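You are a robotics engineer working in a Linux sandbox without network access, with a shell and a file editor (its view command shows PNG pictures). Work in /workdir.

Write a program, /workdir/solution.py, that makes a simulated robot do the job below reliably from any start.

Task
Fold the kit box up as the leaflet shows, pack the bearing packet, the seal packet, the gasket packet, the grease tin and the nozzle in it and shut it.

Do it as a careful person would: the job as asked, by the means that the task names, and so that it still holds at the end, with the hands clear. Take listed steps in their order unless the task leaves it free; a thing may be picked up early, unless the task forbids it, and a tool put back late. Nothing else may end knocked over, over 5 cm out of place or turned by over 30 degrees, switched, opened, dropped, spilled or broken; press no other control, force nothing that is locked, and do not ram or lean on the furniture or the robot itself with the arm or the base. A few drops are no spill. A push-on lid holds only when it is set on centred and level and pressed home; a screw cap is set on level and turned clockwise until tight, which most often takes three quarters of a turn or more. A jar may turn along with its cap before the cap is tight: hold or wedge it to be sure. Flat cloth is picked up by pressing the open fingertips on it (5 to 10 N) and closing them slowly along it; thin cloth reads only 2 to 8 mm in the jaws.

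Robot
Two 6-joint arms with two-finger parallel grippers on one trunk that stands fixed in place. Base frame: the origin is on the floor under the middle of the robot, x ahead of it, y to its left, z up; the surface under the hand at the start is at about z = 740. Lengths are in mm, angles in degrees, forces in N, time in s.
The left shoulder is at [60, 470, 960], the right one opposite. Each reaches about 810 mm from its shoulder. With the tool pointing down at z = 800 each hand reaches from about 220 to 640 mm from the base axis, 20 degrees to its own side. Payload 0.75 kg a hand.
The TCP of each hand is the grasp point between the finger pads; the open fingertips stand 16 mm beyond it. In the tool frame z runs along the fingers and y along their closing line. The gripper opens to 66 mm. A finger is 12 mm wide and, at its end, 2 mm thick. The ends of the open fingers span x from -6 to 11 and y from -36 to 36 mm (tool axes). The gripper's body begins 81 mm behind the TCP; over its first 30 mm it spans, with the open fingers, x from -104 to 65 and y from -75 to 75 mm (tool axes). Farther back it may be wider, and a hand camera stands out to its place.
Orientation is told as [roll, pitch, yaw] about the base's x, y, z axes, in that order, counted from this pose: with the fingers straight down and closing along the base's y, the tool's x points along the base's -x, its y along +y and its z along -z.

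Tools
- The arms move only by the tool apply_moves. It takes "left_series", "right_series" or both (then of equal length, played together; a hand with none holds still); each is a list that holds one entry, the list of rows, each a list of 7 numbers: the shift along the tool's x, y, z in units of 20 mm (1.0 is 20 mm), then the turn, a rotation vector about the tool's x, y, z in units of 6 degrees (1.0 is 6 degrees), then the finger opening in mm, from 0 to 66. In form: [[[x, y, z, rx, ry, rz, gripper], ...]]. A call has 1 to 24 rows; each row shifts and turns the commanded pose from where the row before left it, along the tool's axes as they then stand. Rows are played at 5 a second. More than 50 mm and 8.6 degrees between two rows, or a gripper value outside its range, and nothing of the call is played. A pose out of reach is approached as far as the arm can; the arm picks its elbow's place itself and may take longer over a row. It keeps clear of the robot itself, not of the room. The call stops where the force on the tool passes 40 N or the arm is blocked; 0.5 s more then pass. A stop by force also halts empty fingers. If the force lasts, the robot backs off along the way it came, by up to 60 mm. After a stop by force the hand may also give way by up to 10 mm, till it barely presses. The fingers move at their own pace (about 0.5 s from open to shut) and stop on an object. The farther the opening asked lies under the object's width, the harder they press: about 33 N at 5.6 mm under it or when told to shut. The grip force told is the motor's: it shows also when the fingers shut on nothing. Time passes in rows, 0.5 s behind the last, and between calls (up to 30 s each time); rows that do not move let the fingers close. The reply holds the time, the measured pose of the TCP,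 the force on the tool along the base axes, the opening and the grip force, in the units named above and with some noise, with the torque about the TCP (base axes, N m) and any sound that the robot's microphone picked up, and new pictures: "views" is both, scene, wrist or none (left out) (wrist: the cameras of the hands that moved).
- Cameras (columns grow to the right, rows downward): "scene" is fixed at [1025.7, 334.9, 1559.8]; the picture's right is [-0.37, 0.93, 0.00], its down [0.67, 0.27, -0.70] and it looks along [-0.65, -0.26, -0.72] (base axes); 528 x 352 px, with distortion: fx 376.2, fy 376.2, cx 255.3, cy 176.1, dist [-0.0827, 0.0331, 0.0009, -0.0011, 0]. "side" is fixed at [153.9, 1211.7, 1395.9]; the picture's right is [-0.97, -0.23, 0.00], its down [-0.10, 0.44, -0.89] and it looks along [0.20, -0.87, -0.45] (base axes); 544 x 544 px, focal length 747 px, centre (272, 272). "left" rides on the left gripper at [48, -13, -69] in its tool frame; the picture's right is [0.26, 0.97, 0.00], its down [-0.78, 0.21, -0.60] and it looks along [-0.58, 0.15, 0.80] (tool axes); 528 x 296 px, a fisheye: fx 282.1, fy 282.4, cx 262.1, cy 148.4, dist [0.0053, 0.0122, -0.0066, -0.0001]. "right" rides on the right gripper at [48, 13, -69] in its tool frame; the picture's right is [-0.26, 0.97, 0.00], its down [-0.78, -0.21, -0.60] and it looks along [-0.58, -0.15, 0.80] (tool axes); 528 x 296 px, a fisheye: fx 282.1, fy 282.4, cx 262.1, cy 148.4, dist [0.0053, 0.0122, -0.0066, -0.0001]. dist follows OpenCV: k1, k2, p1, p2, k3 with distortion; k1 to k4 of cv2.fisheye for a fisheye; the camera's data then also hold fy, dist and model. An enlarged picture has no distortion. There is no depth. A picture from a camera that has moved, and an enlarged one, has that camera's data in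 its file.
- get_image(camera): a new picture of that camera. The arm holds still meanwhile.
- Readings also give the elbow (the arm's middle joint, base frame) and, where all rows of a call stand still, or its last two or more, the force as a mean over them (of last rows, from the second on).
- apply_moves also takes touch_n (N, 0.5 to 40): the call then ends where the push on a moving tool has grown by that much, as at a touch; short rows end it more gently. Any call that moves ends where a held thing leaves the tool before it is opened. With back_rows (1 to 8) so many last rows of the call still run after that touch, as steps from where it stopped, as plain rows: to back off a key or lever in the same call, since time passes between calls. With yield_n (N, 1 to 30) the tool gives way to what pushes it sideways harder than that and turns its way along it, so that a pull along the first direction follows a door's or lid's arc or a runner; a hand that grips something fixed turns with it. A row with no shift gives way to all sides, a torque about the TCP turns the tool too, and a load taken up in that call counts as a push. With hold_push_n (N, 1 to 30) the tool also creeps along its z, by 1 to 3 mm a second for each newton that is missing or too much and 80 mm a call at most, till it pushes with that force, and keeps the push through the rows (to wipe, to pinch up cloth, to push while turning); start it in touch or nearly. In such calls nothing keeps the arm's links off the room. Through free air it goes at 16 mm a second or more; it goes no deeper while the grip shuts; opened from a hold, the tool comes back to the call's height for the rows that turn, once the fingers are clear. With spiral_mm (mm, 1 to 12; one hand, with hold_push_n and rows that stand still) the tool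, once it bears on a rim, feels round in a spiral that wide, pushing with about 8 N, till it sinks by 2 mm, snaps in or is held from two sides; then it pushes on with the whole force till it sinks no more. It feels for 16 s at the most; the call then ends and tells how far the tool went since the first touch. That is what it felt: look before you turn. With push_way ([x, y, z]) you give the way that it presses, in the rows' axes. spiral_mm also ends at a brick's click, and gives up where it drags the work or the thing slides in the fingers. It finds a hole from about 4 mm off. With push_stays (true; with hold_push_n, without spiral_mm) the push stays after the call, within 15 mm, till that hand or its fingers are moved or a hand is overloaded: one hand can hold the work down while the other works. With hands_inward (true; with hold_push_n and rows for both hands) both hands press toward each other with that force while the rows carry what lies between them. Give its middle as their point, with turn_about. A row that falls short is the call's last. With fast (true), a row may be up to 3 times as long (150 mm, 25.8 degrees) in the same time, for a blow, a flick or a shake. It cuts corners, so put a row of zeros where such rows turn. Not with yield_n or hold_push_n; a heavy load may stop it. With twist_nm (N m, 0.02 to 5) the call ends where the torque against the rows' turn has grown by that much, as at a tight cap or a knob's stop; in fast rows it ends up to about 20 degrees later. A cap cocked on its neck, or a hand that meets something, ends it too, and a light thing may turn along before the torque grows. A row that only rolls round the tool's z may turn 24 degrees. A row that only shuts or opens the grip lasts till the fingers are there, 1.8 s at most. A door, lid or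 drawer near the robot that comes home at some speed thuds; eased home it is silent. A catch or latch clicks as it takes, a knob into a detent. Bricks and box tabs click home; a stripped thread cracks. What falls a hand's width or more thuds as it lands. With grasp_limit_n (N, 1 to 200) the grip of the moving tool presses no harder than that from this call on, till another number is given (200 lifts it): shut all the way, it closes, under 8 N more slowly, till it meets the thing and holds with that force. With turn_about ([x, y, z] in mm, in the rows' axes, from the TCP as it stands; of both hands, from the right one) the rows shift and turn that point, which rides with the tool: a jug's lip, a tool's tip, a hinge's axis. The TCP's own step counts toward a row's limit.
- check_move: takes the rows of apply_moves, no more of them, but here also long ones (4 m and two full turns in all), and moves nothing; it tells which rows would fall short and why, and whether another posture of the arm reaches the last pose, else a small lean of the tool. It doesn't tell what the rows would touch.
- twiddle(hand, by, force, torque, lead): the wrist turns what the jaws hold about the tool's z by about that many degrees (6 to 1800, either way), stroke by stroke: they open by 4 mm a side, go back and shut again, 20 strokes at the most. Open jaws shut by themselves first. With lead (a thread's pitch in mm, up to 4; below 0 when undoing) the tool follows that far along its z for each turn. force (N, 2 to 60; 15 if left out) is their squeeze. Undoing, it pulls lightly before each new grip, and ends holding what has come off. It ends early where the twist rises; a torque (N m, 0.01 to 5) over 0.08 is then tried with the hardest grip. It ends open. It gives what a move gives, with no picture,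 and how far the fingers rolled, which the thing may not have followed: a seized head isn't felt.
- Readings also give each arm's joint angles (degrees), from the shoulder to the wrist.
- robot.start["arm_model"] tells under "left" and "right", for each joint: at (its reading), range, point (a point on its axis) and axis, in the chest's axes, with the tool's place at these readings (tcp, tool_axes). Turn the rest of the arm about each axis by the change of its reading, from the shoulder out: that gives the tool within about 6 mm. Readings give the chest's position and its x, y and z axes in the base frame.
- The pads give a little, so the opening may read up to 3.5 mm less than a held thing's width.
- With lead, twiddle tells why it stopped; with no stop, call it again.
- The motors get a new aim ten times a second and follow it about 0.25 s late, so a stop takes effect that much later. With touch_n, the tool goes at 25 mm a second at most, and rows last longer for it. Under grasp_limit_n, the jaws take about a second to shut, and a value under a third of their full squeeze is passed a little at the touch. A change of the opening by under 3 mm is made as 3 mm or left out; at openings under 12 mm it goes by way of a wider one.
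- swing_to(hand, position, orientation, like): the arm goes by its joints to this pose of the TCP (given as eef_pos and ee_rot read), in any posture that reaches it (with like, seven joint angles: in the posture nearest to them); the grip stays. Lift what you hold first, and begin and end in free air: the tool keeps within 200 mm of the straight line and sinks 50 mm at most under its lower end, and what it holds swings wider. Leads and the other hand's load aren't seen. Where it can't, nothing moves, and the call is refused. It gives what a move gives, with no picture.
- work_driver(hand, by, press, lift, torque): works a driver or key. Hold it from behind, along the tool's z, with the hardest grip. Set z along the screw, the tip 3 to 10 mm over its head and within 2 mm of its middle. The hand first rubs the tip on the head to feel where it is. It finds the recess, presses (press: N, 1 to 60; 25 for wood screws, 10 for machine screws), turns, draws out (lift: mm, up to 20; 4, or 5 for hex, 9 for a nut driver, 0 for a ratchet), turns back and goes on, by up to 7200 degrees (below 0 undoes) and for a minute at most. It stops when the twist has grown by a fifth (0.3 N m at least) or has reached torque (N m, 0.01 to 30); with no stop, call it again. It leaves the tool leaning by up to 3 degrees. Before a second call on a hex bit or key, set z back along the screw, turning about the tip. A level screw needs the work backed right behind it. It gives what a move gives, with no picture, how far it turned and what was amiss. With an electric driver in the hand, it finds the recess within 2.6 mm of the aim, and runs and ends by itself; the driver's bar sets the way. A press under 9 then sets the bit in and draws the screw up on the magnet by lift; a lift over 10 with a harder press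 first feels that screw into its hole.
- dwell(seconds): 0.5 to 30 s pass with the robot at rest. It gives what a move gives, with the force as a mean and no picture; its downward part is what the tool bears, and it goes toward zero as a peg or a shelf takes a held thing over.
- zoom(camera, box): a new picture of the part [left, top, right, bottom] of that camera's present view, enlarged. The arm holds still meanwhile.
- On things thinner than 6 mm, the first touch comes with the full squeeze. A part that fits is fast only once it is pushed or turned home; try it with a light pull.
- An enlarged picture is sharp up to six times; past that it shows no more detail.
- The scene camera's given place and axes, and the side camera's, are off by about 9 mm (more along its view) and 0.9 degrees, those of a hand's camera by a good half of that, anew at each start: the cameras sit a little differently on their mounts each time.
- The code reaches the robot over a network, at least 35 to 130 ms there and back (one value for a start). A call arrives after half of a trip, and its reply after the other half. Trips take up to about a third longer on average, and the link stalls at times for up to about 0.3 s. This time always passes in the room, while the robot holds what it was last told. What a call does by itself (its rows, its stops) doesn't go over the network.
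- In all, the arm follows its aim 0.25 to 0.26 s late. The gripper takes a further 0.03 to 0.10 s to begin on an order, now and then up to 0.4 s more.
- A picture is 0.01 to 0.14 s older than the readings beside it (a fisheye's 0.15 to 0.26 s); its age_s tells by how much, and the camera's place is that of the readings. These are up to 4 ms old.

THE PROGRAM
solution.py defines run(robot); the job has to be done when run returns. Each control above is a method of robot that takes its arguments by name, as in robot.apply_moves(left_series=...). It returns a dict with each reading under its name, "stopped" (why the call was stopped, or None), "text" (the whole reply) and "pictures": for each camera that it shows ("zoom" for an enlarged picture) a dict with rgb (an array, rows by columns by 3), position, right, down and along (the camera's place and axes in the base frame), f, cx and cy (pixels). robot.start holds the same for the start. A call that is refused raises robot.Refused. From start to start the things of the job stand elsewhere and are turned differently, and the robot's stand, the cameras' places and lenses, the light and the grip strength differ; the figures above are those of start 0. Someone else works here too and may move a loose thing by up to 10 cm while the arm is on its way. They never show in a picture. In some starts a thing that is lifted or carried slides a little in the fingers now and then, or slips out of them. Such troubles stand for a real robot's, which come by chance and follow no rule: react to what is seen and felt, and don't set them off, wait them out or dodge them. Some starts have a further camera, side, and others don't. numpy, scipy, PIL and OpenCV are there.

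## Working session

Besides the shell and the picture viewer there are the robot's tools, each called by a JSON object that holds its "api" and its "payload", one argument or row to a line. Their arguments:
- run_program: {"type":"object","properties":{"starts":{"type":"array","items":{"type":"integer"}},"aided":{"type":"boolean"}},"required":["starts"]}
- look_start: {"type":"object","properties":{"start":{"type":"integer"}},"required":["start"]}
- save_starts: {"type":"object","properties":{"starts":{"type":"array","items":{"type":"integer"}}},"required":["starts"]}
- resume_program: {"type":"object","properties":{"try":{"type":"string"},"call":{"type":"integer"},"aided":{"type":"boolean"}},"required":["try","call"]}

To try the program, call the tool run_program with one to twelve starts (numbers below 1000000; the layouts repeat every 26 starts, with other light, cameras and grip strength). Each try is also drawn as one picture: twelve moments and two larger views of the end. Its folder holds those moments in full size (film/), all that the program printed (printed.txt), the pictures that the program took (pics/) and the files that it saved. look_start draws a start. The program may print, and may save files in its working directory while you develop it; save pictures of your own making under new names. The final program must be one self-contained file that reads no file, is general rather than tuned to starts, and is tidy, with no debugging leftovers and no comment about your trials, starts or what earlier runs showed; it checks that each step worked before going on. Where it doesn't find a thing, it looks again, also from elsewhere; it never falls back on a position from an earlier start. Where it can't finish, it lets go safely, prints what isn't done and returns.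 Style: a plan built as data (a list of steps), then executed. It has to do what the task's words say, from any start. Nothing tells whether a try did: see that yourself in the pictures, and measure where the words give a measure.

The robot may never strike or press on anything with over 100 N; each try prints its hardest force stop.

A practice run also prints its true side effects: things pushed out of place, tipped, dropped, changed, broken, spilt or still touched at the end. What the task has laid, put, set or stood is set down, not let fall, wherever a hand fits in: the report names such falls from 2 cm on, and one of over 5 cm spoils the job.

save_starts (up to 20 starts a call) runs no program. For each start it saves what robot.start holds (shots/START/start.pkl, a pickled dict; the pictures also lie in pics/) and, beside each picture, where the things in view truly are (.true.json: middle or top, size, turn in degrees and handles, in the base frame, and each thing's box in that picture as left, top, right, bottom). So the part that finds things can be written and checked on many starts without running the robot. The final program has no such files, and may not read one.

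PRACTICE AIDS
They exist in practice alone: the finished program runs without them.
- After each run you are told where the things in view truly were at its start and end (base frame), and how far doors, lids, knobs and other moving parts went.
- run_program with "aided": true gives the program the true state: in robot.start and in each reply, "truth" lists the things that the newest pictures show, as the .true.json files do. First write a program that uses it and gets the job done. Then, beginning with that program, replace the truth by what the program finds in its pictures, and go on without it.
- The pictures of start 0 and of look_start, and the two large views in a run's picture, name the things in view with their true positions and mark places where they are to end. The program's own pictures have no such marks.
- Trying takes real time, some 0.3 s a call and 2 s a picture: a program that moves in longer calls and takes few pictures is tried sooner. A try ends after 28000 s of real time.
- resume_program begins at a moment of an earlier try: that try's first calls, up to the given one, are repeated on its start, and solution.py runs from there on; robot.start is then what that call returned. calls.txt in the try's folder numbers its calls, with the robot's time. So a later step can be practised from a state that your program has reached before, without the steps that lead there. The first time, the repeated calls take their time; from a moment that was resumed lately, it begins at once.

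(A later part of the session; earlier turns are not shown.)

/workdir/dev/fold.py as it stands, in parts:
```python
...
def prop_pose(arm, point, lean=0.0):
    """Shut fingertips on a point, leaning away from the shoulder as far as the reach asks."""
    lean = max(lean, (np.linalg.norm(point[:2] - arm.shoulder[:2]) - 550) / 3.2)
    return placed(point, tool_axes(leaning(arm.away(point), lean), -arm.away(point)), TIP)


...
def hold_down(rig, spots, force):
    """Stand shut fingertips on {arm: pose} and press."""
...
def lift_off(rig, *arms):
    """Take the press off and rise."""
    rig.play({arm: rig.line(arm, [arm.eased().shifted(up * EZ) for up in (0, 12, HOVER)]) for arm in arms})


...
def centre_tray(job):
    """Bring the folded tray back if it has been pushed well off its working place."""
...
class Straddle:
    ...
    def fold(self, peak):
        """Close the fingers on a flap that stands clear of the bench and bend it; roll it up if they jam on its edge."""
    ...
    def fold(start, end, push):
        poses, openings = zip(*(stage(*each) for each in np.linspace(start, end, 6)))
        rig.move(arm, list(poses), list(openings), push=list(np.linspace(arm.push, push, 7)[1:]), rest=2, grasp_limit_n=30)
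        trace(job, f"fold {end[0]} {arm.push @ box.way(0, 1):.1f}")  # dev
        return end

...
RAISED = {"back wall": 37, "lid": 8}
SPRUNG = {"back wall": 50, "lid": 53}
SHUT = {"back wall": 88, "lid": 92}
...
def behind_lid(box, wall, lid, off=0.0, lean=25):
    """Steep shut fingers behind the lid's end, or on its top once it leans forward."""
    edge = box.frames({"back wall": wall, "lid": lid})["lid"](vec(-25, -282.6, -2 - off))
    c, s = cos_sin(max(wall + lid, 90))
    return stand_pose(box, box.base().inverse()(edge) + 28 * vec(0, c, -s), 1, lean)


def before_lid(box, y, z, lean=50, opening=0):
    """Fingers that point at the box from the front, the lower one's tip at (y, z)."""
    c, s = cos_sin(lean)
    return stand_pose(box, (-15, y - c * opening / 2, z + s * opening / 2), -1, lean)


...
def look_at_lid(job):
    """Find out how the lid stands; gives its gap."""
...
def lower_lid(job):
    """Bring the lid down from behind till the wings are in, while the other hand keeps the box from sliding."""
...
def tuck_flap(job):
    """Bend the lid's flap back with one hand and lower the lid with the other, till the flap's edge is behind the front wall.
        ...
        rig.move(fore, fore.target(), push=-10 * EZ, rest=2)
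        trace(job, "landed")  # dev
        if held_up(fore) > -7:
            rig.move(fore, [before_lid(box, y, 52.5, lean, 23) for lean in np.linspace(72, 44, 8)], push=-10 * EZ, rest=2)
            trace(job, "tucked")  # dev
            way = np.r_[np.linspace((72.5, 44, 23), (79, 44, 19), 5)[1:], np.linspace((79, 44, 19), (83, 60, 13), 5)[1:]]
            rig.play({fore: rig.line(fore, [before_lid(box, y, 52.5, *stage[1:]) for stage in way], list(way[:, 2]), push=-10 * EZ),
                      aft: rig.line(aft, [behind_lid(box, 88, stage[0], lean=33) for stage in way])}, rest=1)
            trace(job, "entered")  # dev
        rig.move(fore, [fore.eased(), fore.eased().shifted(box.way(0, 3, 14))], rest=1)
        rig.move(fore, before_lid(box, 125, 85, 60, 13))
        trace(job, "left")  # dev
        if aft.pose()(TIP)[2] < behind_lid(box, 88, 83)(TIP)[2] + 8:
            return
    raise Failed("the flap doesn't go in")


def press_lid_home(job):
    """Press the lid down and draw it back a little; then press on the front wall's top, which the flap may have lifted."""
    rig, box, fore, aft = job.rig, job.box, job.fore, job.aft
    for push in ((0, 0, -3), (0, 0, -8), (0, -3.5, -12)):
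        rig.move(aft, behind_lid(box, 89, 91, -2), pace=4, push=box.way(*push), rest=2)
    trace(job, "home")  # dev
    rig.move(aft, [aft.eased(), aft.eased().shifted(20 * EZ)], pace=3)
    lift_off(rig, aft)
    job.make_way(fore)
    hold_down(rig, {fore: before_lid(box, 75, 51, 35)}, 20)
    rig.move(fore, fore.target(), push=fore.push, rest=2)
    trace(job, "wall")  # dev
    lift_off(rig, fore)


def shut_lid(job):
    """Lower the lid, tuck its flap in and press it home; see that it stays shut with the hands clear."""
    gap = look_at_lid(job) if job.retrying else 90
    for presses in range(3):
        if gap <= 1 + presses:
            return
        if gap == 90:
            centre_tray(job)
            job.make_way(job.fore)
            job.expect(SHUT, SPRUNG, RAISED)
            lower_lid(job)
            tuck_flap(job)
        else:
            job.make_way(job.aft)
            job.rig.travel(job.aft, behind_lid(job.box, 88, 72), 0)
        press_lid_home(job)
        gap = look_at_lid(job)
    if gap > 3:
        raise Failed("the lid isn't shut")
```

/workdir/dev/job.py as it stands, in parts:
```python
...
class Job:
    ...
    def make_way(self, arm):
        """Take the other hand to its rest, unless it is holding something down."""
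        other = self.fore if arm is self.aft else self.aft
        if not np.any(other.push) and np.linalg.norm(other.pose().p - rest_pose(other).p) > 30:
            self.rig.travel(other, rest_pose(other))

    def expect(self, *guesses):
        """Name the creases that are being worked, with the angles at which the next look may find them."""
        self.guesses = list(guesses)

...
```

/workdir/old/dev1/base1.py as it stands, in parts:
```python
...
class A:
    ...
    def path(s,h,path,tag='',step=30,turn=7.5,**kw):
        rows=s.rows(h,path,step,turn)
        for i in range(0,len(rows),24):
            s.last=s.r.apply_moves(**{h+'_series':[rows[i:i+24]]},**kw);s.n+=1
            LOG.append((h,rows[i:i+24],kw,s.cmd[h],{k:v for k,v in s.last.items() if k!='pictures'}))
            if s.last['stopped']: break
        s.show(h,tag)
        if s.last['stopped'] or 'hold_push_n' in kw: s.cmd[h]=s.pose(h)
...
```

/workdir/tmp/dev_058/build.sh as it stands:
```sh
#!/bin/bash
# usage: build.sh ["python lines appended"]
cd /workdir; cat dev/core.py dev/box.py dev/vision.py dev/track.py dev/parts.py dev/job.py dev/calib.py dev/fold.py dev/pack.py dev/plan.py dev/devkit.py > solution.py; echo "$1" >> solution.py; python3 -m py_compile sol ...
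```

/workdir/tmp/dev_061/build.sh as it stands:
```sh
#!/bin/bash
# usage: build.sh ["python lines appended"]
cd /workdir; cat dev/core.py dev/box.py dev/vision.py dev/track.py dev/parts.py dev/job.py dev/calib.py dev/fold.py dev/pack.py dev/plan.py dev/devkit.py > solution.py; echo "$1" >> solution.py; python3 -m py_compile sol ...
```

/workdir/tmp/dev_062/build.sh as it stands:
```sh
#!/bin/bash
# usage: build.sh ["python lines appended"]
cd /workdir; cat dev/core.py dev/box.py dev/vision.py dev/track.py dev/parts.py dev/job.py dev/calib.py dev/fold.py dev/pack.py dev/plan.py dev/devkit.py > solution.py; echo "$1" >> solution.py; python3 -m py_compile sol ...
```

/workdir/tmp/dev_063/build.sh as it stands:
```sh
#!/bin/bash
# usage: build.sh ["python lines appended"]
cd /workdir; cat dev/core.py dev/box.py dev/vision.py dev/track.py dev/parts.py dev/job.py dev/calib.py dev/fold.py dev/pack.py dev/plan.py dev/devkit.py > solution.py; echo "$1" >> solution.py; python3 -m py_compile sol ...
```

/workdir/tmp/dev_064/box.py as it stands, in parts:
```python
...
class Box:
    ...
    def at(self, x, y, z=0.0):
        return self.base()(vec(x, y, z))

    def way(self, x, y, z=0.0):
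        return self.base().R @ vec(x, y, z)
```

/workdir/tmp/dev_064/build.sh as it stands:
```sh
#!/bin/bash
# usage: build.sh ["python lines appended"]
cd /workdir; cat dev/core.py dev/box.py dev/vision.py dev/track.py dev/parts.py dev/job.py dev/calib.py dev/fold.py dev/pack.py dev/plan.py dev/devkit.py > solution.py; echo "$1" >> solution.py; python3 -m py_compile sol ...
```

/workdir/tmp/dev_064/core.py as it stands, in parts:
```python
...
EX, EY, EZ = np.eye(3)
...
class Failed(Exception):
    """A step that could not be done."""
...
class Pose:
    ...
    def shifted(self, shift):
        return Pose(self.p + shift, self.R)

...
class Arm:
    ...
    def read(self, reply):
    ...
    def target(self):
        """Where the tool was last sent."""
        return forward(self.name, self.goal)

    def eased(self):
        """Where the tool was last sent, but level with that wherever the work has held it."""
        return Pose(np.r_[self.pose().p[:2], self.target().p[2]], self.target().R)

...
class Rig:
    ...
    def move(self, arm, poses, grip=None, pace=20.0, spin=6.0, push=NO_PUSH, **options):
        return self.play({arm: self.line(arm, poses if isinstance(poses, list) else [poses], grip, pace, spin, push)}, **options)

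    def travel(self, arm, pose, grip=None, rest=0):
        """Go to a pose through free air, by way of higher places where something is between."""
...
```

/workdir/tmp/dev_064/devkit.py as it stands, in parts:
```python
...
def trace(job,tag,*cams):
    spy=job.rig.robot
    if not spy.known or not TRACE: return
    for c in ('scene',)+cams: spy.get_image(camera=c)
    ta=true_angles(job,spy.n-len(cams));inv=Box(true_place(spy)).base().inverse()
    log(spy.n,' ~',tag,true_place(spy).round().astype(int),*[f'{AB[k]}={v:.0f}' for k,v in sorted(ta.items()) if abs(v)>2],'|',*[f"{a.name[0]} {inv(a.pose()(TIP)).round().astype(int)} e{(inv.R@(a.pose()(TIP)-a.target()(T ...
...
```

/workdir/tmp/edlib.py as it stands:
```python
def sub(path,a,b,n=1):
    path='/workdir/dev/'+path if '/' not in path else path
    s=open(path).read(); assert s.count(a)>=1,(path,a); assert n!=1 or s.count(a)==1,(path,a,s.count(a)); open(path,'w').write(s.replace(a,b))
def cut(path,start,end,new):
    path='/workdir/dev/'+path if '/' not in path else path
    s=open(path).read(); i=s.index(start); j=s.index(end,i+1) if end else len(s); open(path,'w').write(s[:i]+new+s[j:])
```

```bash
cd /workdir; cat > tmp/e1.py <<'EOF'
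import sys; sys.path.insert(0,'tmp')
from edlib import *
f='dev/fold.py'
sub(f,'''            trace(job, "entered")  # dev
        rig.move(fore, [fore.eased(), fore.eased().shifted(box.way(0, 3, 14))], rest=1)
        rig.move(fore, before_lid(box, 125, 85, 60, 13))
''','''            trace(job, "entered")  # dev
            rig.move(fore, before_lid(box, y + 1, 53.5, 62), 0, push=-10 * EZ, rest=2)
            trace(job, "shut")  # dev
        rig.move(fore, fore.eased(), rest=1)
        trace(job, "eased")  # dev
        rig.move(fore, [fore.target().shifted(box.way(0, *step)) for step in ((4, 5), (14, 12), (50, 30))], pace=8)
''')
cut(f,'def press_lid_home(job):','def shut_lid(job):','''def press_lid_home(job):
    """Press the lid down and draw it back a little."""
    rig, box, arm = job.rig, job.box, job.aft
    for push in ((0, 0, -3), (0, 0, -8), (0, -3.5, -12)):
        rig.move(arm, behind_lid(box, 89, 91, -2), pace=4, push=box.way(*push), rest=2)
    trace(job, "home")  # dev
    rig.move(arm, [arm.eased(), arm.eased().shifted(20 * EZ)], pace=3)
    lift_off(rig, arm)


def seat_inner_wall(job):
    """Press on the inner wall's top, since work on the lid may lift its tabs a little."""
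    rig, arm = job.rig, job.fore
    hold_down(rig, {arm: prop_pose(arm, job.box.at(0, 74.5, 51), -4)}, 20)
    rig.move(arm, arm.target(), push=arm.push, rest=2)
    trace(job, "wall")  # dev
    lift_off(rig, arm)


''')
s=open(f).read()
i=s.index('def shut_lid(job):')
s=s[:i]+'''def shut_lid(job):
    """Lower the lid, tuck its flap in and press it home; see that it stays shut with the hands clear."""
    gap = look_at_lid(job) if job.retrying else 90
    for presses in range(3):
        if gap <= 1 + presses:
            break
        if gap == 90:
            centre_tray(job)
            job.make_way(job.fore)
            job.expect(SHUT, SPRUNG, RAISED)
            lower_lid(job)
            tuck_flap(job)
        else:
            job.make_way(job.aft)
            job.rig.travel(job.aft, behind_lid(job.box, 88, 72), 0)
        press_lid_home(job)
        gap = look_at_lid(job)
    if gap <= 3:
        seat_inner_wall(job)
        gap = look_at_lid(job)
    if gap > 3:
        raise Failed("the lid isn't shut")
'''
open(f,'w').write(s)
EOF
python3 tmp/e1.py; cat tmp/edlib.py; grep -n "def press_lid_home" -A32 dev/fold.py | head -40; dev/build.sh 'RESUME=("064_start3",24)'
```

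```text
def sub(path,a,b,n=1):
    path='/workdir/dev/'+path if '/' not in path else path
    s=open(path).read(); assert s.count(a)>=1,(path,a); assert n!=1 or s.count(a)==1,(path,a,s.count(a)); open(path,'w').write(s.replace(a,b))
def cut(path,start,end,new):
    path='/workdir/dev/'+path if '/' not in path else path
    s=open(path).read(); i=s.index(start); j=s.index(end,i+1) if end else len(s); open(path,'w').write(s[:i]+new+s[j:])
754:def press_lid_home(job):
755-    """Press the lid down and draw it back a little."""
756-    rig, box, arm = job.rig, job.box, job.aft
757-    for push in ((0, 0, -3), (0, 0, -8), (0, -3.5, -12)):
758-        rig.move(arm, behind_lid(box, 89, 91, -2), pace=4, push=box.way(*push), rest=2)
759-    trace(job, "home")  # dev
760-    rig.move(arm, [arm.eased(), arm.eased().shifted(20 * EZ)], pace=3)
761-    lift_off(rig, arm)
762-
763-
764-def seat_inner_wall(job):
765-    """Press on the inner wall's top, since work on the lid may lift its tabs a little."""
766-    rig, arm = job.rig, job.fore
767-    hold_down(rig, {arm: prop_pose(arm, job.box.at(0, 74.5, 51), -4)}, 20)
768-    rig.move(arm, arm.target(), push=arm.push, rest=2)
769-    trace(job, "wall")  # dev
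770-    lift_off(rig, arm)
771-
772-
773-def shut_lid(job):
774-    """Lower the lid, tuck its flap in and press it home; see that it stays shut with the hands clear."""
775-    gap = look_at_lid(job) if job.retrying else 90
776-    for presses in range(3):
777-        if gap <= 1 + presses:
778-            break
779-        if gap == 90:
780-            centre_tray(job)
781-            job.make_way(job.fore)
782-            job.expect(SHUT, SPRUNG, RAISED)
783-            lower_lid(job)
784-            tuck_flap(job)
785-        else:
786-            job.make_way(job.aft)
```

{"api": "resume_program", "payload": {
  "try": "064_start3",
  "call": 962,
  "aided": true
}}

```text
start 3: the program ran to its end; ended at 2225 s after 54 calls; force stops 0; side effects: none; picture: runs/068_start3/film.png
truly, at the start (base frame, mm): kit box middle [424.0, 19.0, 741.0], turned -178.0 degrees; bearing packet middle [369.0, 285.0, 754.0], turned 129.0 degrees; kit box inside top [424.0, 18.0, 743.0], turned -178.0 degrees; seal packet middle [592.0, 396.0, 753.0], turned -67.0 degrees; gasket packet middle [522.0, 373.0, 749.0], turned -116.0 degrees; grease tin middle [415.0, -393.0, 751.0], turned -133.0 degrees; nozzle middle [500.0, -419.0, 755.0], turned 162.0 degrees; kit box inner wall middle [419.0, 178.0, 741.0], turned to 0.0 degrees (shut 90.0, open 0.0); kit box wall top middle [420.0, 151.0, 741.0], turned to -0.0 degrees (shut 90.0, open 0.0); kit box front wall middle [421.0, 125.0, 741.0], turned to -0.0 degrees (shut 90.0, open 0.0); kit box right front ear middle [311.0, 124.0, 741.0], turned to -0.0 degrees (shut 90.0, open 0.0); kit box left front ear middle [531.0, 130.0, 741.0], turned to -0.0 degrees (shut 90.0, open 0.0); kit box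 right back ear middle [317.0, -88.0, 741.0], turned to 0.0 degrees (shut 90.0, open 0.0); kit box right lid wing middle [330.0, -192.0, 741.0], turned to 0.0 degrees (shut 90.0, open 0.0); kit box right side middle [314.0, 16.0, 741.0], turned to 0.0 degrees (shut 90.0, open 0.0); kit box back wall middle [427.0, -86.0, 741.0], turned to -0.0 degrees (shut 90.0, open 0.0)
truly, at the end (base frame, mm): kit box middle [398.0, 1.0, 741.0], turned 177.0 degrees; bearing packet middle [347.0, 25.0, 757.0], turned 177.0 degrees; kit box inside top [398.0, -1.0, 743.0], turned 177.0 degrees; kit box wall top middle [402.0, 80.0, 789.0], turned to 88.6 degrees (shut 90.0, open 0.0); kit box right back ear middle [334.0, -74.0, 765.0], turned to 89.4 degrees (shut 90.0, open 0.0); kit box back wall middle [394.0, -81.0, 765.0], turned to 87.3 degrees (shut 90.0, open 0.0); kit box front wall middle [402.0, 83.0, 765.0], turned to 89.4 degrees (shut 90.0, open 0.0); kit box inner wall middle [402.0, 76.0, 766.0], turned to 90.5 degrees (shut 90.0, open 0.0); kit box lid flap middle [402.0, 71.0, 767.0], turned to 86.3 degrees (shut 90.0, open 0.0); kit box right side middle [312.0, 5.0, 765.0], turned to 89.7 degrees (shut 90.0, open 0.0); kit box right lid wing middle [315.0, 1.0, 769.0], turned to 88.2 degrees (shut 90.0, open 0.0); kit box lid middle [398.0, -6.0, 788.0], turned to 93.4 degrees (shut 90.0, open 0.0)
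truly, parts that move: kit box inner wall turns from 90 (shut) to 0 (open) degrees: 0 at the start, 0 to 94.3 on the way, 90.5 at the end; kit box wall top turns from 90 (shut) to 0 (open) degrees: -0 at the start, -0 to 89.7 on the way, 88.6 at the end; kit box front wall turns from 90 (shut) to 0 (open) degrees: -0 at the start, -0 to 90.6 on the way, 89.4 at the end; kit box right front ear turns from 90 (shut) to 0 (open) degrees: -0 at the start, -0 to -0 on the way, -0 at the end; kit box left front ear turns from 90 (shut) to 0 (open) degrees: -0 at the start, -0 to -0 on the way, -0 at the end; kit box right back ear turns from 90 (shut) to 0 (open) degrees: 0 at the start, 0 to 89.5 on the way, 89.4 at the end; kit box right lid wing turns from 90 (shut) to 0 (open) degrees: 0 at the start, 0 to 88.5 on the way, 88.2 at the end; kit box right side turns from 90 (shut) to 0 (open) degrees: 0 at the start, 0 to 89.7 on the way, 89.7 at the end
The box is folded, packed and shut.
```

```bash
cd /workdir; grep -E '~|look|lid' runs/068_start3/log.txt | sed -E 's/(FBE|FFE|NBE|NFE|Nw|Fw|NS|FS)=[0-9]+ //g; s/ +/ /g' | cut -c1-150
```

```text
970 ~ half [400 2 -4] FW=91 IW=94 LID=55 FL=60 WT=85 | l [-12 76 52] e[ 1 -2 1] w0.0 g0.0 r [-22 19 121] e[ 1 -2 -1] w0.0 g25.3
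976 ~ lowered [400 2 -4] BW=90 FW=89 IW=94 LID=69 FL=60 WT=85 | l [-13 98 83] e[ 1 -1 -1] w22.5 g0.2 r [-25 35 94] e[-1 -1 0] w0.0 g25.0
978 ~ touched [400 2 -4] FW=89 IW=94 LID=75 FL=89 WT=85 | l [-12 73 66] e[ 1 -1 2] w22.5 g0.4 r [-25 34 93] e[-1 -1 -1] w0.0 g26.1
980 ~ landed [400 2 -4] FW=90 IW=94 LID=77 FL=92 WT=85 | l [-12 72 63] e[ 1 -2 -1] w20.2 g0.1 r [-25 34 92] e[-1 -2 -2] w0.0 g26.0
982 ~ tucked [400 3 -4] FW=89 IW=94 LID=76 FL=116 WT=85 | l [-13 67 59] e[ 0 -1 -2] w21.3 g0.1 r [-25 32 92] e[-1 -2 -2] w0.0 g25.9
984 ~ entered [400 4 -4] FW=89 IW=94 LID=83 FL=105 WT=85 | l [-13 69 58] e[ 0 -3 -1] w10.6 g0.1 r [-22 40 75] e[2 1 3] w0.0 g25.4
986 ~ shut [400 4 -4] FW=89 IW=94 LID=83 FL=91 WT=86 | l [-15 72 52] e[-1 -4 -2] w0.0 g26.1 r [-22 41 75] e[2 1 3] w0.0 g25.6
988 ~ eased [400 4 -4] FW=89 IW=94 LID=83 FL=91 WT=85 | l [-15 72 52] e[ 0 0 -2] w0.0 g25.7 r [-22 41 75] e[2 2 3] w0.0 g25.7
990 ~ left [400 4 -4] FW=89 IW=94 LID=83 FL=91 WT=85 | l [-14 122 84] e[1 0 1] w0.0 g25.5 r [-22 41 75] e[1 2 3] w0.0 g25.6
994 ~ home [400 2 -4] FW=89 IW=94 LID=95 FL=85 WT=85 | l [-15 124 85] e[0 1 1] w0.0 g25.9 r [-24 40 45] e[-1 -5 -5] w0.0 g25.7
1002 look l [400 0 -3] e [0.6 0.6 0.4] 0.89 BW=85/88 LID=95/95 FL=71/85!
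 lid 0.87 -3.0
1007 ~ wall [399 0 -4] FW=90 IW=91 LID=94 FL=85 WT=90 | l [ 0 74 51] e[ 0 -1 0] w0.0 g25.8
1013 look l [400 0 -3] e [0.5 0.5 0.4] 0.9 BW=85/87 LID=94/93 FL=71/86!
 lid 0.86 -1.0
```

```bash
cd /workdir; cp -r dev tmp/dev_069; dev/build.sh ''; tail -3 solution.py; python3 tmp/dry.py 0 15 2>&1 | tail -5
```

```text
    log(f'END @{spy.n} {time.time()-T0:.0f}s cpu {time.process_time():.0f}')
    pickle.dump(spy.shots,open('shots.pkl','wb'))

0 END @928 7s cpu 8 rows 7446 tops ['38/0', '66/0', '66/0', '66/2', '88/0', '93/0']
15 END @1030 15s cpu 16 rows 8219 tops ['38/0', '38/0', '45/0', '38/0', '38/0', '107/0', '68/0', '88/0', '66/0', '66/0']
```

{"api": "run_program", "payload": {
  "starts": [11,18,19,14,6,8,16,20,21,22,23,25],
  "aided": true
}}

```text
start 11: the program ran to its end; ended at 315 s after 164 calls; force stops 0; side effects: none; picture: runs/069_start11/film.png
truly, at the start (base frame, mm): kit box middle [427.0, 133.0, 741.0], turned -164.0 degrees; bearing packet middle [450.0, 354.0, 754.0], turned 106.0 degrees; kit box inside top [428.0, 132.0, 743.0], turned -164.0 degrees; seal packet middle [593.0, 314.0, 753.0], turned -76.0 degrees; gasket packet middle [666.0, 351.0, 749.0], turned 122.0 degrees; grease tin middle [291.0, -223.0, 751.0], turned 92.0 degrees; nozzle middle [391.0, -281.0, 755.0], turned -132.0 degrees; kit box right back ear middle [350.0, 3.0, 741.0], turned to 0.0 degrees (shut 90.0, open 0.0); kit box right lid wing middle [388.0, -94.0, 741.0], turned to 0.0 degrees (shut 90.0, open 0.0); kit box wall top middle [391.0, 261.0, 741.0], turned to -0.0 degrees (shut 90.0, open 0.0); kit box inner wall middle [384.0, 286.0, 741.0], turned to 0.0 degrees (shut 90.0, open 0.0); kit box front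 wall middle [398.0, 235.0, 741.0], turned to -0.0 degrees (shut 90.0, open 0.0); kit box back wall middle [456.0, 32.0, 741.0], turned to -0.0 degrees (shut 90.0, open 0.0); kit box left front ear middle [504.0, 267.0, 741.0], turned to -0.0 degrees (shut 90.0, open 0.0); kit box lid middle [483.0, -64.0, 741.0], turned to 0.0 degrees (shut 90.0, open 0.0); kit box right side middle [321.0, 103.0, 741.0], turned to 0.0 degrees (shut 90.0, open 0.0)
truly, at the end (base frame, mm): kit box middle [401.0, 5.0, 742.0], turned -178.0 degrees; bearing packet middle [436.0, 419.0, 754.0], turned 176.0 degrees; kit box inside top [401.0, 4.0, 743.0], turned -178.0 degrees; seal packet middle [593.0, 314.0, 753.0], turned -76.0 degrees; gasket packet middle [666.0, 351.0, 749.0], turned 122.0 degrees; grease tin middle [489.0, -422.0, 751.0], turned 52.0 degrees; nozzle middle [386.0, -421.0, 755.0], turned -152.0 degrees; kit box inner wall middle [394.0, 164.0, 742.0], turned to -0.0 degrees (shut 90.0, open 0.0); kit box wall top middle [395.0, 138.0, 742.0], turned to -0.0 degrees (shut 90.0, open 0.0); kit box front wall middle [397.0, 111.0, 742.0], turned to 0.0 degrees (shut 90.0, open 0.0); kit box left front ear middle [506.0, 117.0, 742.0], turned to 0.0 degrees (shut 90.0, open 0.0); kit box right front ear middle [287.0, 108.0, 742.0], turned to 0.0 degrees (shut 90.0, open 0.0); kit box left side middle [511.0, 10.0, 742.0], turned to 0.0 degrees (shut 90.0, open 0.0); kit box lid flap middle [414.0, -295.0, 742.0], turned to 0.0 degrees (shut 90.0, open 0.0); kit box right side middle [291.0, 1.0, 742.0], turned to 0.0 degrees (shut 90.0, open 0.0); kit box right lid wing middle [310.0, -207.0, 742.0], turned to 0.0 degrees (shut 90.0, open 0.0)
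truly, parts that move: kit box right back ear turns from 90 (shut) to 0 (open) degrees: 0 at the start, 0 to 0 on the way, 0 at the end; kit box right lid wing turns from 90 (shut) to 0 (open) degrees: 0 at the start, 0 to 0 on the way, 0 at the end; kit box wall top turns from 90 (shut) to 0 (open) degrees: -0 at the start, -0 to -0 on the way, -0 at the end; kit box inner wall turns from 90 (shut) to 0 (open) degrees: 0 at the start, 0 to 0 on the way, -0 at the end; kit box front wall turns from 90 (shut) to 0 (open) degrees: -0 at the start, -0 to -0 on the way, 0 at the end; kit box back wall turns from 90 (shut) to 0 (open) degrees: -0 at the start, -0 to -0 on the way, -0 at the end; kit box left front ear turns from 90 (shut) to 0 (open) degrees: -0 at the start, -0 to -0 on the way, 0 at the end; kit box lid turns from 90 (shut) to 0 (open) degrees: 0 at the start, 0 to 0 on the way, 0 at the end
EXCEPTION

start 18: the program ran to its end; ended at 284 s after 146 calls; force stops 0; side effects: none; picture: runs/069_start18/film.png
truly, at the start (base frame, mm): kit box middle [389.0, 74.0, 741.0], turned 175.0 degrees; bearing packet middle [493.0, 339.0, 754.0], turned -15.0 degrees; kit box inside top [388.0, 72.0, 743.0], turned 175.0 degrees; seal packet middle [358.0, 287.0, 753.0], turned 75.0 degrees; gasket packet middle [349.0, 404.0, 749.0], turned -130.0 degrees; grease tin middle [542.0, -396.0, 751.0], turned -6.0 degrees; nozzle middle [398.0, -307.0, 755.0], turned -160.0 degrees; kit box wall top middle [400.0, 205.0, 741.0], turned to -0.0 degrees (shut 90.0, open 0.0); kit box front wall middle [398.0, 179.0, 741.0], turned to -0.0 degrees (shut 90.0, open 0.0); kit box inner wall middle [402.0, 232.0, 741.0], turned to 0.0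 degrees (shut 90.0, open 0.0); kit box right front ear middle [288.0, 190.0, 741.0], turned to -0.0 degrees (shut 90.0, open 0.0); kit box left front ear middle [507.0, 171.0, 741.0], turned to -0.0 degrees (shut 90.0, open 0.0); kit box right side middle [279.0, 83.0, 741.0], turned to 0.0 degrees (shut 90.0, open 0.0); kit box right lid wing middle [271.0, -125.0, 741.0], turned to 0.0 degrees (shut 90.0, open 0.0); kit box right back ear middle [270.0, -21.0, 741.0], turned to 0.0 degrees (shut 90.0, open 0.0); kit box left side middle [498.0, 64.0, 741.0], turned to 0.0 degrees (shut 90.0, open 0.0)
truly, at the end (base frame, mm): kit box middle [396.0, 7.0, 742.0], turned 178.0 degrees; bearing packet middle [493.0, 339.0, 754.0], turned -15.0 degrees; kit box inside top [396.0, 5.0, 743.0], turned 178.0 degrees; seal packet middle [447.0, 441.0, 753.0], turned 166.0 degrees; gasket packet middle [349.0, 404.0, 749.0], turned -130.0 degrees; grease tin middle [542.0, -396.0, 751.0], turned -6.0 degrees; nozzle middle [402.0, -415.0, 755.0], turned 180.0 degrees; kit box inner wall middle [401.0, 166.0, 742.0], turned to 0.0 degrees (shut 90.0, open 0.0); kit box wall top middle [400.0, 139.0, 742.0], turned to 0.0 degrees (shut 90.0, open 0.0); kit box front wall middle [399.0, 112.0, 742.0], turned to 0.0 degrees (shut 90.0, open 0.0); kit box left front ear middle [509.0, 111.0, 742.0], turned to 0.0 degrees (shut 90.0, open 0.0); kit box right front ear middle [289.0, 118.0, 742.0], turned to 0.0 degrees (shut 90.0, open 0.0); kit box left side middle [506.0, 4.0, 742.0], turned to 0.0 degrees (shut 90.0, open 0.0); kit box lid flap middle [386.0, -294.0, 742.0], turned to 0.0 degrees (shut 90.0, open 0.0); kit box right side middle [286.0, 10.0, 742.0], turned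 to 0.0 degrees (shut 90.0, open 0.0); kit box right lid wing middle [289.0, -198.0, 742.0], turned to 0.0 degrees (shut 90.0, open 0.0)
truly, parts that move: kit box wall top turns from 90 (shut) to 0 (open) degrees: -0 at the start, -0 to -0 on the way, 0 at the end; kit box front wall turns from 90 (shut) to 0 (open) degrees: -0 at the start, -0 to -0 on the way, 0 at the end; kit box inner wall turns from 90 (shut) to 0 (open) degrees: 0 at the start, 0 to 0 on the way, 0 at the end; kit box right front ear turns from 90 (shut) to 0 (open) degrees: -0 at the start, -0 to -0 on the way, 0 at the end; kit box left front ear turns from 90 (shut) to 0 (open) degrees: -0 at the start, -0 to -0 on the way, 0 at the end; kit box right side turns from 90 (shut) to 0 (open) degrees: 0 at the start, 0 to 0 on the way, 0 at the end; kit box right lid wing turns from 90 (shut) to 0 (open) degrees: 0 at the start, 0 to 0 on the way, 0 at the end; kit box right back ear turns from 90 (shut) to 0 (open) degrees: 0 at the start, 0 to 0 on the way, 0 at the end
EXCEPTION

start 19: the program ran to its end; ended at 379 s after 207 calls; force stops 0; side effects: none; picture: runs/069_start19/film.png
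truly, at the start (base frame, mm): kit box middle [414.0, 96.0, 741.0], turned -166.0 degrees; bearing packet middle [558.0, 330.0, 754.0], turned -121.0 degrees; kit box inside top [414.0, 94.0, 743.0], turned -166.0 degrees; seal packet middle [331.0, 320.0, 753.0], turned 53.0 degrees; gasket packet middle [493.0, 421.0, 749.0], turned -85.0 degrees; grease tin middle [322.0, -245.0, 751.0], turned -128.0 degrees; nozzle middle [578.0, -301.0, 755.0], turned -150.0 degrees; kit box right back ear middle [333.0, -33.0, 741.0], turned to 0.0 degrees (shut 90.0, open 0.0); kit box right lid wing middle [368.0, -131.0, 741.0], turned to 0.0 degrees (shut 90.0, open 0.0); kit box back wall middle [440.0, -6.0, 741.0], turned to -0.0 degrees (shut 90.0, open 0.0); kit box lid middle [465.0, -103.0, 741.0], turned to 0.0 degrees (shut 90.0, open 0.0); kit box right side middle [307.0, 69.0, 741.0], turned to 0.0 degrees (shut 90.0, open 0.0); kit box lid flap middle [488.0, -196.0, 741.0], turned to 0.0 degrees (shut 90.0, open 0.0); kit box left back ear middle [546.0, 21.0, 741.0], turned to 0.0 degrees (shut 90.0, open 0.0); kit box left lid wing middle [562.0, -82.0, 741.0], turned to 0.0 degrees (shut 90.0, open 0.0); kit box inner wall middle [375.0, 250.0, 741.0], turned to 0.0 degrees (shut 90.0, open 0.0)
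truly, at the end (base frame, mm): kit box middle [397.0, 4.0, 742.0], turned -177.0 degrees; bearing packet middle [558.0, 330.0, 754.0], turned -121.0 degrees; kit box inside top [397.0, 2.0, 743.0], turned -177.0 degrees; seal packet middle [376.0, 375.0, 753.0], turned 74.0 degrees; gasket packet middle [493.0, 421.0, 749.0], turned -85.0 degrees; grease tin middle [345.0, -421.0, 751.0], turned -167.0 degrees; nozzle middle [572.0, -358.0, 755.0], turned -142.0 degrees; kit box inner wall middle [389.0, 162.0, 742.0], turned to -0.0 degrees (shut 90.0, open 0.0); kit box wall top middle [390.0, 136.0, 742.0], turned to -0.0 degrees (shut 90.0, open 0.0); kit box left front ear middle [501.0, 117.0, 742.0], turned to 0.0 degrees (shut 90.0, open 0.0); kit box front wall middle [391.0, 109.0, 742.0], turned to 0.0 degrees (shut 90.0, open 0.0); kit box left side middle [507.0, 10.0, 742.0], turned to 0.0 degrees (shut 90.0, open 0.0); kit box right front ear middle [281.0, 106.0, 742.0], turned to 0.0 degrees (shut 90.0, open 0.0); kit box lid flap middle [412.0, -296.0, 742.0], turned to 0.0 degrees (shut 90.0, open 0.0); kit box right side middle [287.0, -2.0, 742.0], turned to 0.0 degrees (shut 90.0, open 0.0); kit box right lid wing middle [308.0, -209.0, 742.0], turned to 0.0 degrees (shut 90.0, open 0.0)
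truly, parts that move: kit box right back ear turns from 90 (shut) to 0 (open) degrees: 0 at the start, 0 to 0 on the way, 0 at the end; kit box right lid wing turns from 90 (shut) to 0 (open) degrees: 0 at the start, 0 to 0 on the way, 0 at the end; kit box back wall turns from 90 (shut) to 0 (open) degrees: -0 at the start, -0 to -0 on the way, -0 at the end; kit box lid turns from 90 (shut) to 0 (open) degrees: 0 at the start, 0 to 0 on the way, 0 at the end; kit box right side turns from 90 (shut) to 0 (open) degrees: 0 at the start, 0 to 0 on the way, 0 at the end; kit box lid flap turns from 90 (shut) to 0 (open) degrees: 0 at the start, 0 to 0 on the way, 0 at the end; kit box left back ear turns from 90 (shut) to 0 (open) degrees: 0 at the start, 0 to 0 on the way, 0 at the end; kit box left lid wing turns from 90 (shut) to 0 (open) degrees: 0 at the start, 0 to 0.1 on the way, 0.1 at the end
EXCEPTION

start 14: the program ran to its end; ended at 307 s after 157 calls; force stops 0; side effects: none; picture: runs/069_start14/film.png
truly, at the start (base frame, mm): kit box middle [458.0, 108.0, 741.0], turned 151.0 degrees; bearing packet middle [498.0, 407.0, 754.0], turned -85.0 degrees; kit box inside top [457.0, 106.0, 743.0], turned 151.0 degrees; seal packet middle [609.0, 315.0, 753.0], turned 156.0 degrees; gasket packet middle [393.0, 468.0, 749.0], turned 32.0 degrees; grease tin middle [378.0, -279.0, 751.0], turned -105.0 degrees; nozzle middle [496.0, -278.0, 755.0], turned 97.0 degrees; kit box lid middle [357.0, -71.0, 741.0], turned to 0.0 degrees (shut 90.0, open 0.0); kit box lid flap middle [311.0, -154.0, 741.0], turned to 0.0 degrees (shut 90.0, open 0.0); kit box right lid wing middle [269.0, -25.0, 741.0], turned to 0.0 degrees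 (shut 90.0, open 0.0); kit box left lid wing middle [443.0, -123.0, 741.0], turned to 0.0 degrees (shut 90.0, open 0.0); kit box back wall middle [406.0, 16.0, 741.0], turned to -0.0 degrees (shut 90.0, open 0.0); kit box right back ear middle [311.0, 70.0, 741.0], turned to 0.0 degrees (shut 90.0, open 0.0); kit box left back ear middle [503.0, -37.0, 741.0], turned to 0.0 degrees (shut 90.0, open 0.0); kit box right front ear middle [415.0, 255.0, 741.0], turned to -0.0 degrees (shut 90.0, open 0.0); kit box right side middle [362.0, 162.0, 741.0], turned to 0.0 degrees (shut 90.0, open 0.0)
truly, at the end (base frame, mm): kit box middle [411.0, 6.0, 742.0], turned 177.0 degrees; bearing packet middle [498.0, 407.0, 754.0], turned -85.0 degrees; kit box inside top [411.0, 4.0, 743.0], turned 177.0 degrees; seal packet middle [609.0, 315.0, 753.0], turned 156.0 degrees; gasket packet middle [393.0, 468.0, 749.0], turned 32.0 degrees; grease tin middle [378.0, -423.0, 751.0], turned -127.0 degrees; nozzle middle [560.0, -360.0, 755.0], turned 72.0 degrees; kit box inner wall middle [419.0, 165.0, 742.0], turned to -0.0 degrees (shut 90.0, open 0.0); kit box wall top middle [418.0, 138.0, 742.0], turned to -0.0 degrees (shut 90.0, open 0.0); kit box front wall middle [416.0, 111.0, 742.0], turned to 0.0 degrees (shut 90.0, open 0.0); kit box left front ear middle [526.0, 108.0, 742.0], turned to 0.0 degrees (shut 90.0, open 0.0); kit box right front ear middle [306.0, 119.0, 742.0], turned to 0.0 degrees (shut 90.0, open 0.0); kit box left side middle [521.0, 0.0, 742.0], turned to 0.0 degrees (shut 90.0, open 0.0); kit box lid flap middle [395.0, -294.0, 742.0], turned to 0.0 degrees (shut 90.0, open 0.0); kit box right side middle [301.0, 12.0, 742.0], turned to 0.0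 degrees (shut 90.0, open 0.0); kit box right lid wing middle [300.0, -197.0, 742.0], turned to 0.0 degrees (shut 90.0, open 0.0)
truly, parts that move: kit box lid turns from 90 (shut) to 0 (open) degrees: 0 at the start, 0 to 0 on the way, 0 at the end; kit box lid flap turns from 90 (shut) to 0 (open) degrees: 0 at the start, 0 to 0 on the way, 0 at the end; kit box right lid wing turns from 90 (shut) to 0 (open) degrees: 0 at the start, 0 to 0 on the way, 0 at the end; kit box left lid wing turns from 90 (shut) to 0 (open) degrees: 0 at the start, 0 to 0.1 on the way, 0.1 at the end; kit box back wall turns from 90 (shut) to 0 (open) degrees: -0 at the start, -0 to -0 on the way, -0 at the end; kit box right back ear turns from 90 (shut) to 0 (open) degrees: 0 at the start, 0 to 0.1 on the way, 0.1 at the end; kit box left back ear turns from 90 (shut) to 0 (open) degrees: 0 at the start, 0 to 0 on the way, 0 at the end; kit box right front ear turns from 90 (shut) to 0 (open) degrees: -0 at the start, -0 to -0 on the way, 0 at the end
EXCEPTION

start 6: the program ran to its end; ended at 268 s after 140 calls; force stops 0; side effects: none; picture: runs/069_start6/film.png
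truly, at the start (base frame, mm): kit box middle [417.0, 29.0, 741.0], turned -178.0 degrees; bearing packet middle [303.0, 379.0, 754.0], turned 88.0 degrees; kit box inside top [417.0, 27.0, 743.0], turned -178.0 degrees; seal packet middle [483.0, 292.0, 753.0], turned -178.0 degrees; gasket packet middle [298.0, 456.0, 749.0], turned -98.0 degrees; grease tin middle [280.0, -314.0, 751.0], turned 73.0 degrees; nozzle middle [444.0, -349.0, 755.0], turned 8.0 degrees; kit box inner wall middle [412.0, 187.0, 741.0], turned to 0.0 degrees (shut 90.0, open 0.0); kit box wall top middle [413.0, 161.0, 741.0], turned to -0.0 degrees (shut 90.0, open 0.0); kit box front wall middle [414.0, 134.0, 741.0], turned to -0.0 degrees (shut 90.0, open 0.0); kit box right front ear middle [304.0, 133.0, 741.0], turned to -0.0 degrees (shut 90.0, open 0.0); kit box right back ear middle [310.0, -79.0, 741.0], turned to 0.0 degrees (shut 90.0, open 0.0); kit box left front ear middle [524.0, 139.0, 741.0], turned to -0.0 degrees (shut 90.0, open 0.0); kit box right side middle [307.0, 25.0, 741.0], turned to 0.0 degrees (shut 90.0, open 0.0); kit box right lid wing middle [323.0, -183.0, 741.0], turned to 0.0 degrees (shut 90.0, open 0.0); kit box back wall middle [420.0, -77.0, 741.0], turned to -0.0 degrees (shut 90.0, open 0.0)
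truly, at the end (base frame, mm): kit box middle [397.0, -3.0, 742.0], turned 180.0 degrees; bearing packet middle [303.0, 379.0, 754.0], turned 88.0 degrees; kit box inside top [397.0, -5.0, 743.0], turned 180.0 degrees; seal packet middle [483.0, 292.0, 753.0], turned -178.0 degrees; gasket packet middle [298.0, 456.0, 749.0], turned -98.0 degrees; grease tin middle [345.0, -420.0, 751.0], turned 51.0 degrees; nozzle middle [441.0, -424.0, 755.0], turned -3.0 degrees; kit box inner wall middle [397.0, 156.0, 742.0], turned to -0.0 degrees (shut 90.0, open 0.0); kit box wall top middle [397.0, 129.0, 742.0], turned to -0.0 degrees (shut 90.0, open 0.0); kit box left front ear middle [507.0, 104.0, 742.0], turned to 0.0 degrees (shut 90.0, open 0.0); kit box front wall middle [397.0, 102.0, 742.0], turned to 0.0 degrees (shut 90.0, open 0.0); kit box right front ear middle [287.0, 105.0, 742.0], turned to 0.0 degrees (shut 90.0, open 0.0); kit box left side middle [507.0, -3.0, 742.0], turned to 0.0 degrees (shut 90.0, open 0.0); kit box lid flap middle [396.0, -304.0, 742.0], turned to 0.0 degrees (shut 90.0, open 0.0); kit box right lid wing middle [296.0, -211.0, 742.0], turned to 0.0 degrees (shut 90.0, open 0.0); kit box right side middle [287.0, -3.0, 742.0], turned to 0.0 degrees (shut 90.0, open 0.0)
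truly, parts that move: kit box inner wall turns from 90 (shut) to 0 (open) degrees: 0 at the start, 0 to 0 on the way, -0 at the end; kit box wall top turns from 90 (shut) to 0 (open) degrees: -0 at the start, -0 to -0 on the way, -0 at the end; kit box front wall turns from 90 (shut) to 0 (open) degrees: -0 at the start, -0 to -0 on the way, 0 at the end; kit box right front ear turns from 90 (shut) to 0 (open) degrees: -0 at the start, -0 to -0 on the way, 0 at the end; kit box right back ear turns from 90 (shut) to 0 (open) degrees: 0 at the start, 0 to 0 on the way, 0 at the end; kit box left front ear turns from 90 (shut) to 0 (open) degrees: -0 at the start, -0 to -0 on the way, 0 at the end; kit box right side turns from 90 (shut) to 0 (open) degrees: 0 at the start, 0 to 0 on the way, 0 at the end; kit box right lid wing turns from 90 (shut) to 0 (open) degrees: 0 at the start, 0 to 0 on the way, 0 at the end
EXCEPTION

start 8: the program ran to its end; ended at 278 s after 143 calls; force stops 0; side effects: none; picture: runs/069_start8/film.png
truly, at the start (base frame, mm): kit box middle [424.0, 88.0, 741.0], turned -172.0 degrees; bearing packet middle [319.0, 383.0, 754.0], turned -29.0 degrees; kit box inside top [424.0, 87.0, 743.0], turned -172.0 degrees; seal packet middle [433.0, 351.0, 753.0], turned 106.0 degrees; gasket packet middle [527.0, 358.0, 749.0], turned 113.0 degrees; grease tin middle [358.0, -279.0, 751.0], turned 91.0 degrees; nozzle middle [441.0, -342.0, 755.0], turned -123.0 degrees; kit box right back ear middle [330.0, -31.0, 741.0], turned to 0.0 degrees (shut 90.0, open 0.0); kit box right lid wing middle [354.0, -132.0, 741.0], turned to 0.0 degrees (shut 90.0, open 0.0); kit box wall top middle [405.0, 219.0, 741.0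], turned to -0.0 degrees (shut 90.0, open 0.0); kit box inner wall middle [401.0, 245.0, 741.0], turned to 0.0 degrees (shut 90.0, open 0.0); kit box front wall middle [409.0, 192.0, 741.0], turned to -0.0 degrees (shut 90.0, open 0.0); kit box right front ear middle [299.0, 179.0, 741.0], turned to -0.0 degrees (shut 90.0, open 0.0); kit box right side middle [315.0, 73.0, 741.0], turned to 0.0 degrees (shut 90.0, open 0.0); kit box back wall middle [439.0, -16.0, 741.0], turned to -0.0 degrees (shut 90.0, open 0.0); kit box lid middle [453.0, -115.0, 741.0], turned to 0.0 degrees (shut 90.0, open 0.0)
truly, at the end (base frame, mm): kit box middle [402.0, 7.0, 742.0], turned -179.0 degrees; bearing packet middle [319.0, 383.0, 754.0], turned -29.0 degrees; kit box inside top [402.0, 5.0, 743.0], turned -179.0 degrees; seal packet middle [433.0, 351.0, 753.0], turned 106.0 degrees; gasket packet middle [527.0, 358.0, 749.0], turned 113.0 degrees; grease tin middle [344.0, -464.0, 751.0], turned 61.0 degrees; nozzle middle [435.0, -416.0, 755.0], turned -133.0 degrees; kit box inner wall middle [399.0, 166.0, 742.0], turned to -0.0 degrees (shut 90.0, open 0.0); kit box wall top middle [399.0, 139.0, 742.0], turned to -0.0 degrees (shut 90.0, open 0.0); kit box front wall middle [400.0, 112.0, 742.0], turned to 0.0 degrees (shut 90.0, open 0.0); kit box left front ear middle [510.0, 117.0, 742.0], turned to 0.0 degrees (shut 90.0, open 0.0); kit box right front ear middle [290.0, 112.0, 742.0], turned to 0.0 degrees (shut 90.0, open 0.0); kit box left side middle [513.0, 10.0, 742.0], turned to 0.0 degrees (shut 90.0, open 0.0); kit box lid flap middle [409.0, -294.0, 742.0], turned to 0.0 degrees (shut 90.0, open 0.0); kit box right side middle [292.0, 4.0, 742.0],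 turned to 0.0 degrees (shut 90.0, open 0.0); kit box right lid wing middle [307.0, -204.0, 742.0], turned to 0.0 degrees (shut 90.0, open 0.0)
truly, parts that move: kit box right back ear turns from 90 (shut) to 0 (open) degrees: 0 at the start, 0 to 0 on the way, 0 at the end; kit box right lid wing turns from 90 (shut) to 0 (open) degrees: 0 at the start, 0 to 0 on the way, 0 at the end; kit box wall top turns from 90 (shut) to 0 (open) degrees: -0 at the start, -0 to -0 on the way, -0 at the end; kit box inner wall turns from 90 (shut) to 0 (open) degrees: 0 at the start, 0 to 0 on the way, -0 at the end; kit box front wall turns from 90 (shut) to 0 (open) degrees: -0 at the start, -0 to -0 on the way, 0 at the end; kit box right front ear turns from 90 (shut) to 0 (open) degrees: -0 at the start, -0 to -0 on the way, 0 at the end; kit box right side turns from 90 (shut) to 0 (open) degrees: 0 at the start, 0 to 0 on the way, 0 at the end; kit box back wall turns from 90 (shut) to 0 (open) degrees: -0 at the start, -0 to -0 on the way, -0 at the end
EXCEPTION

start 16: the program ran to its end; ended at 267 s after 138 calls; force stops 0; side effects: none; picture: runs/069_start16/film.png
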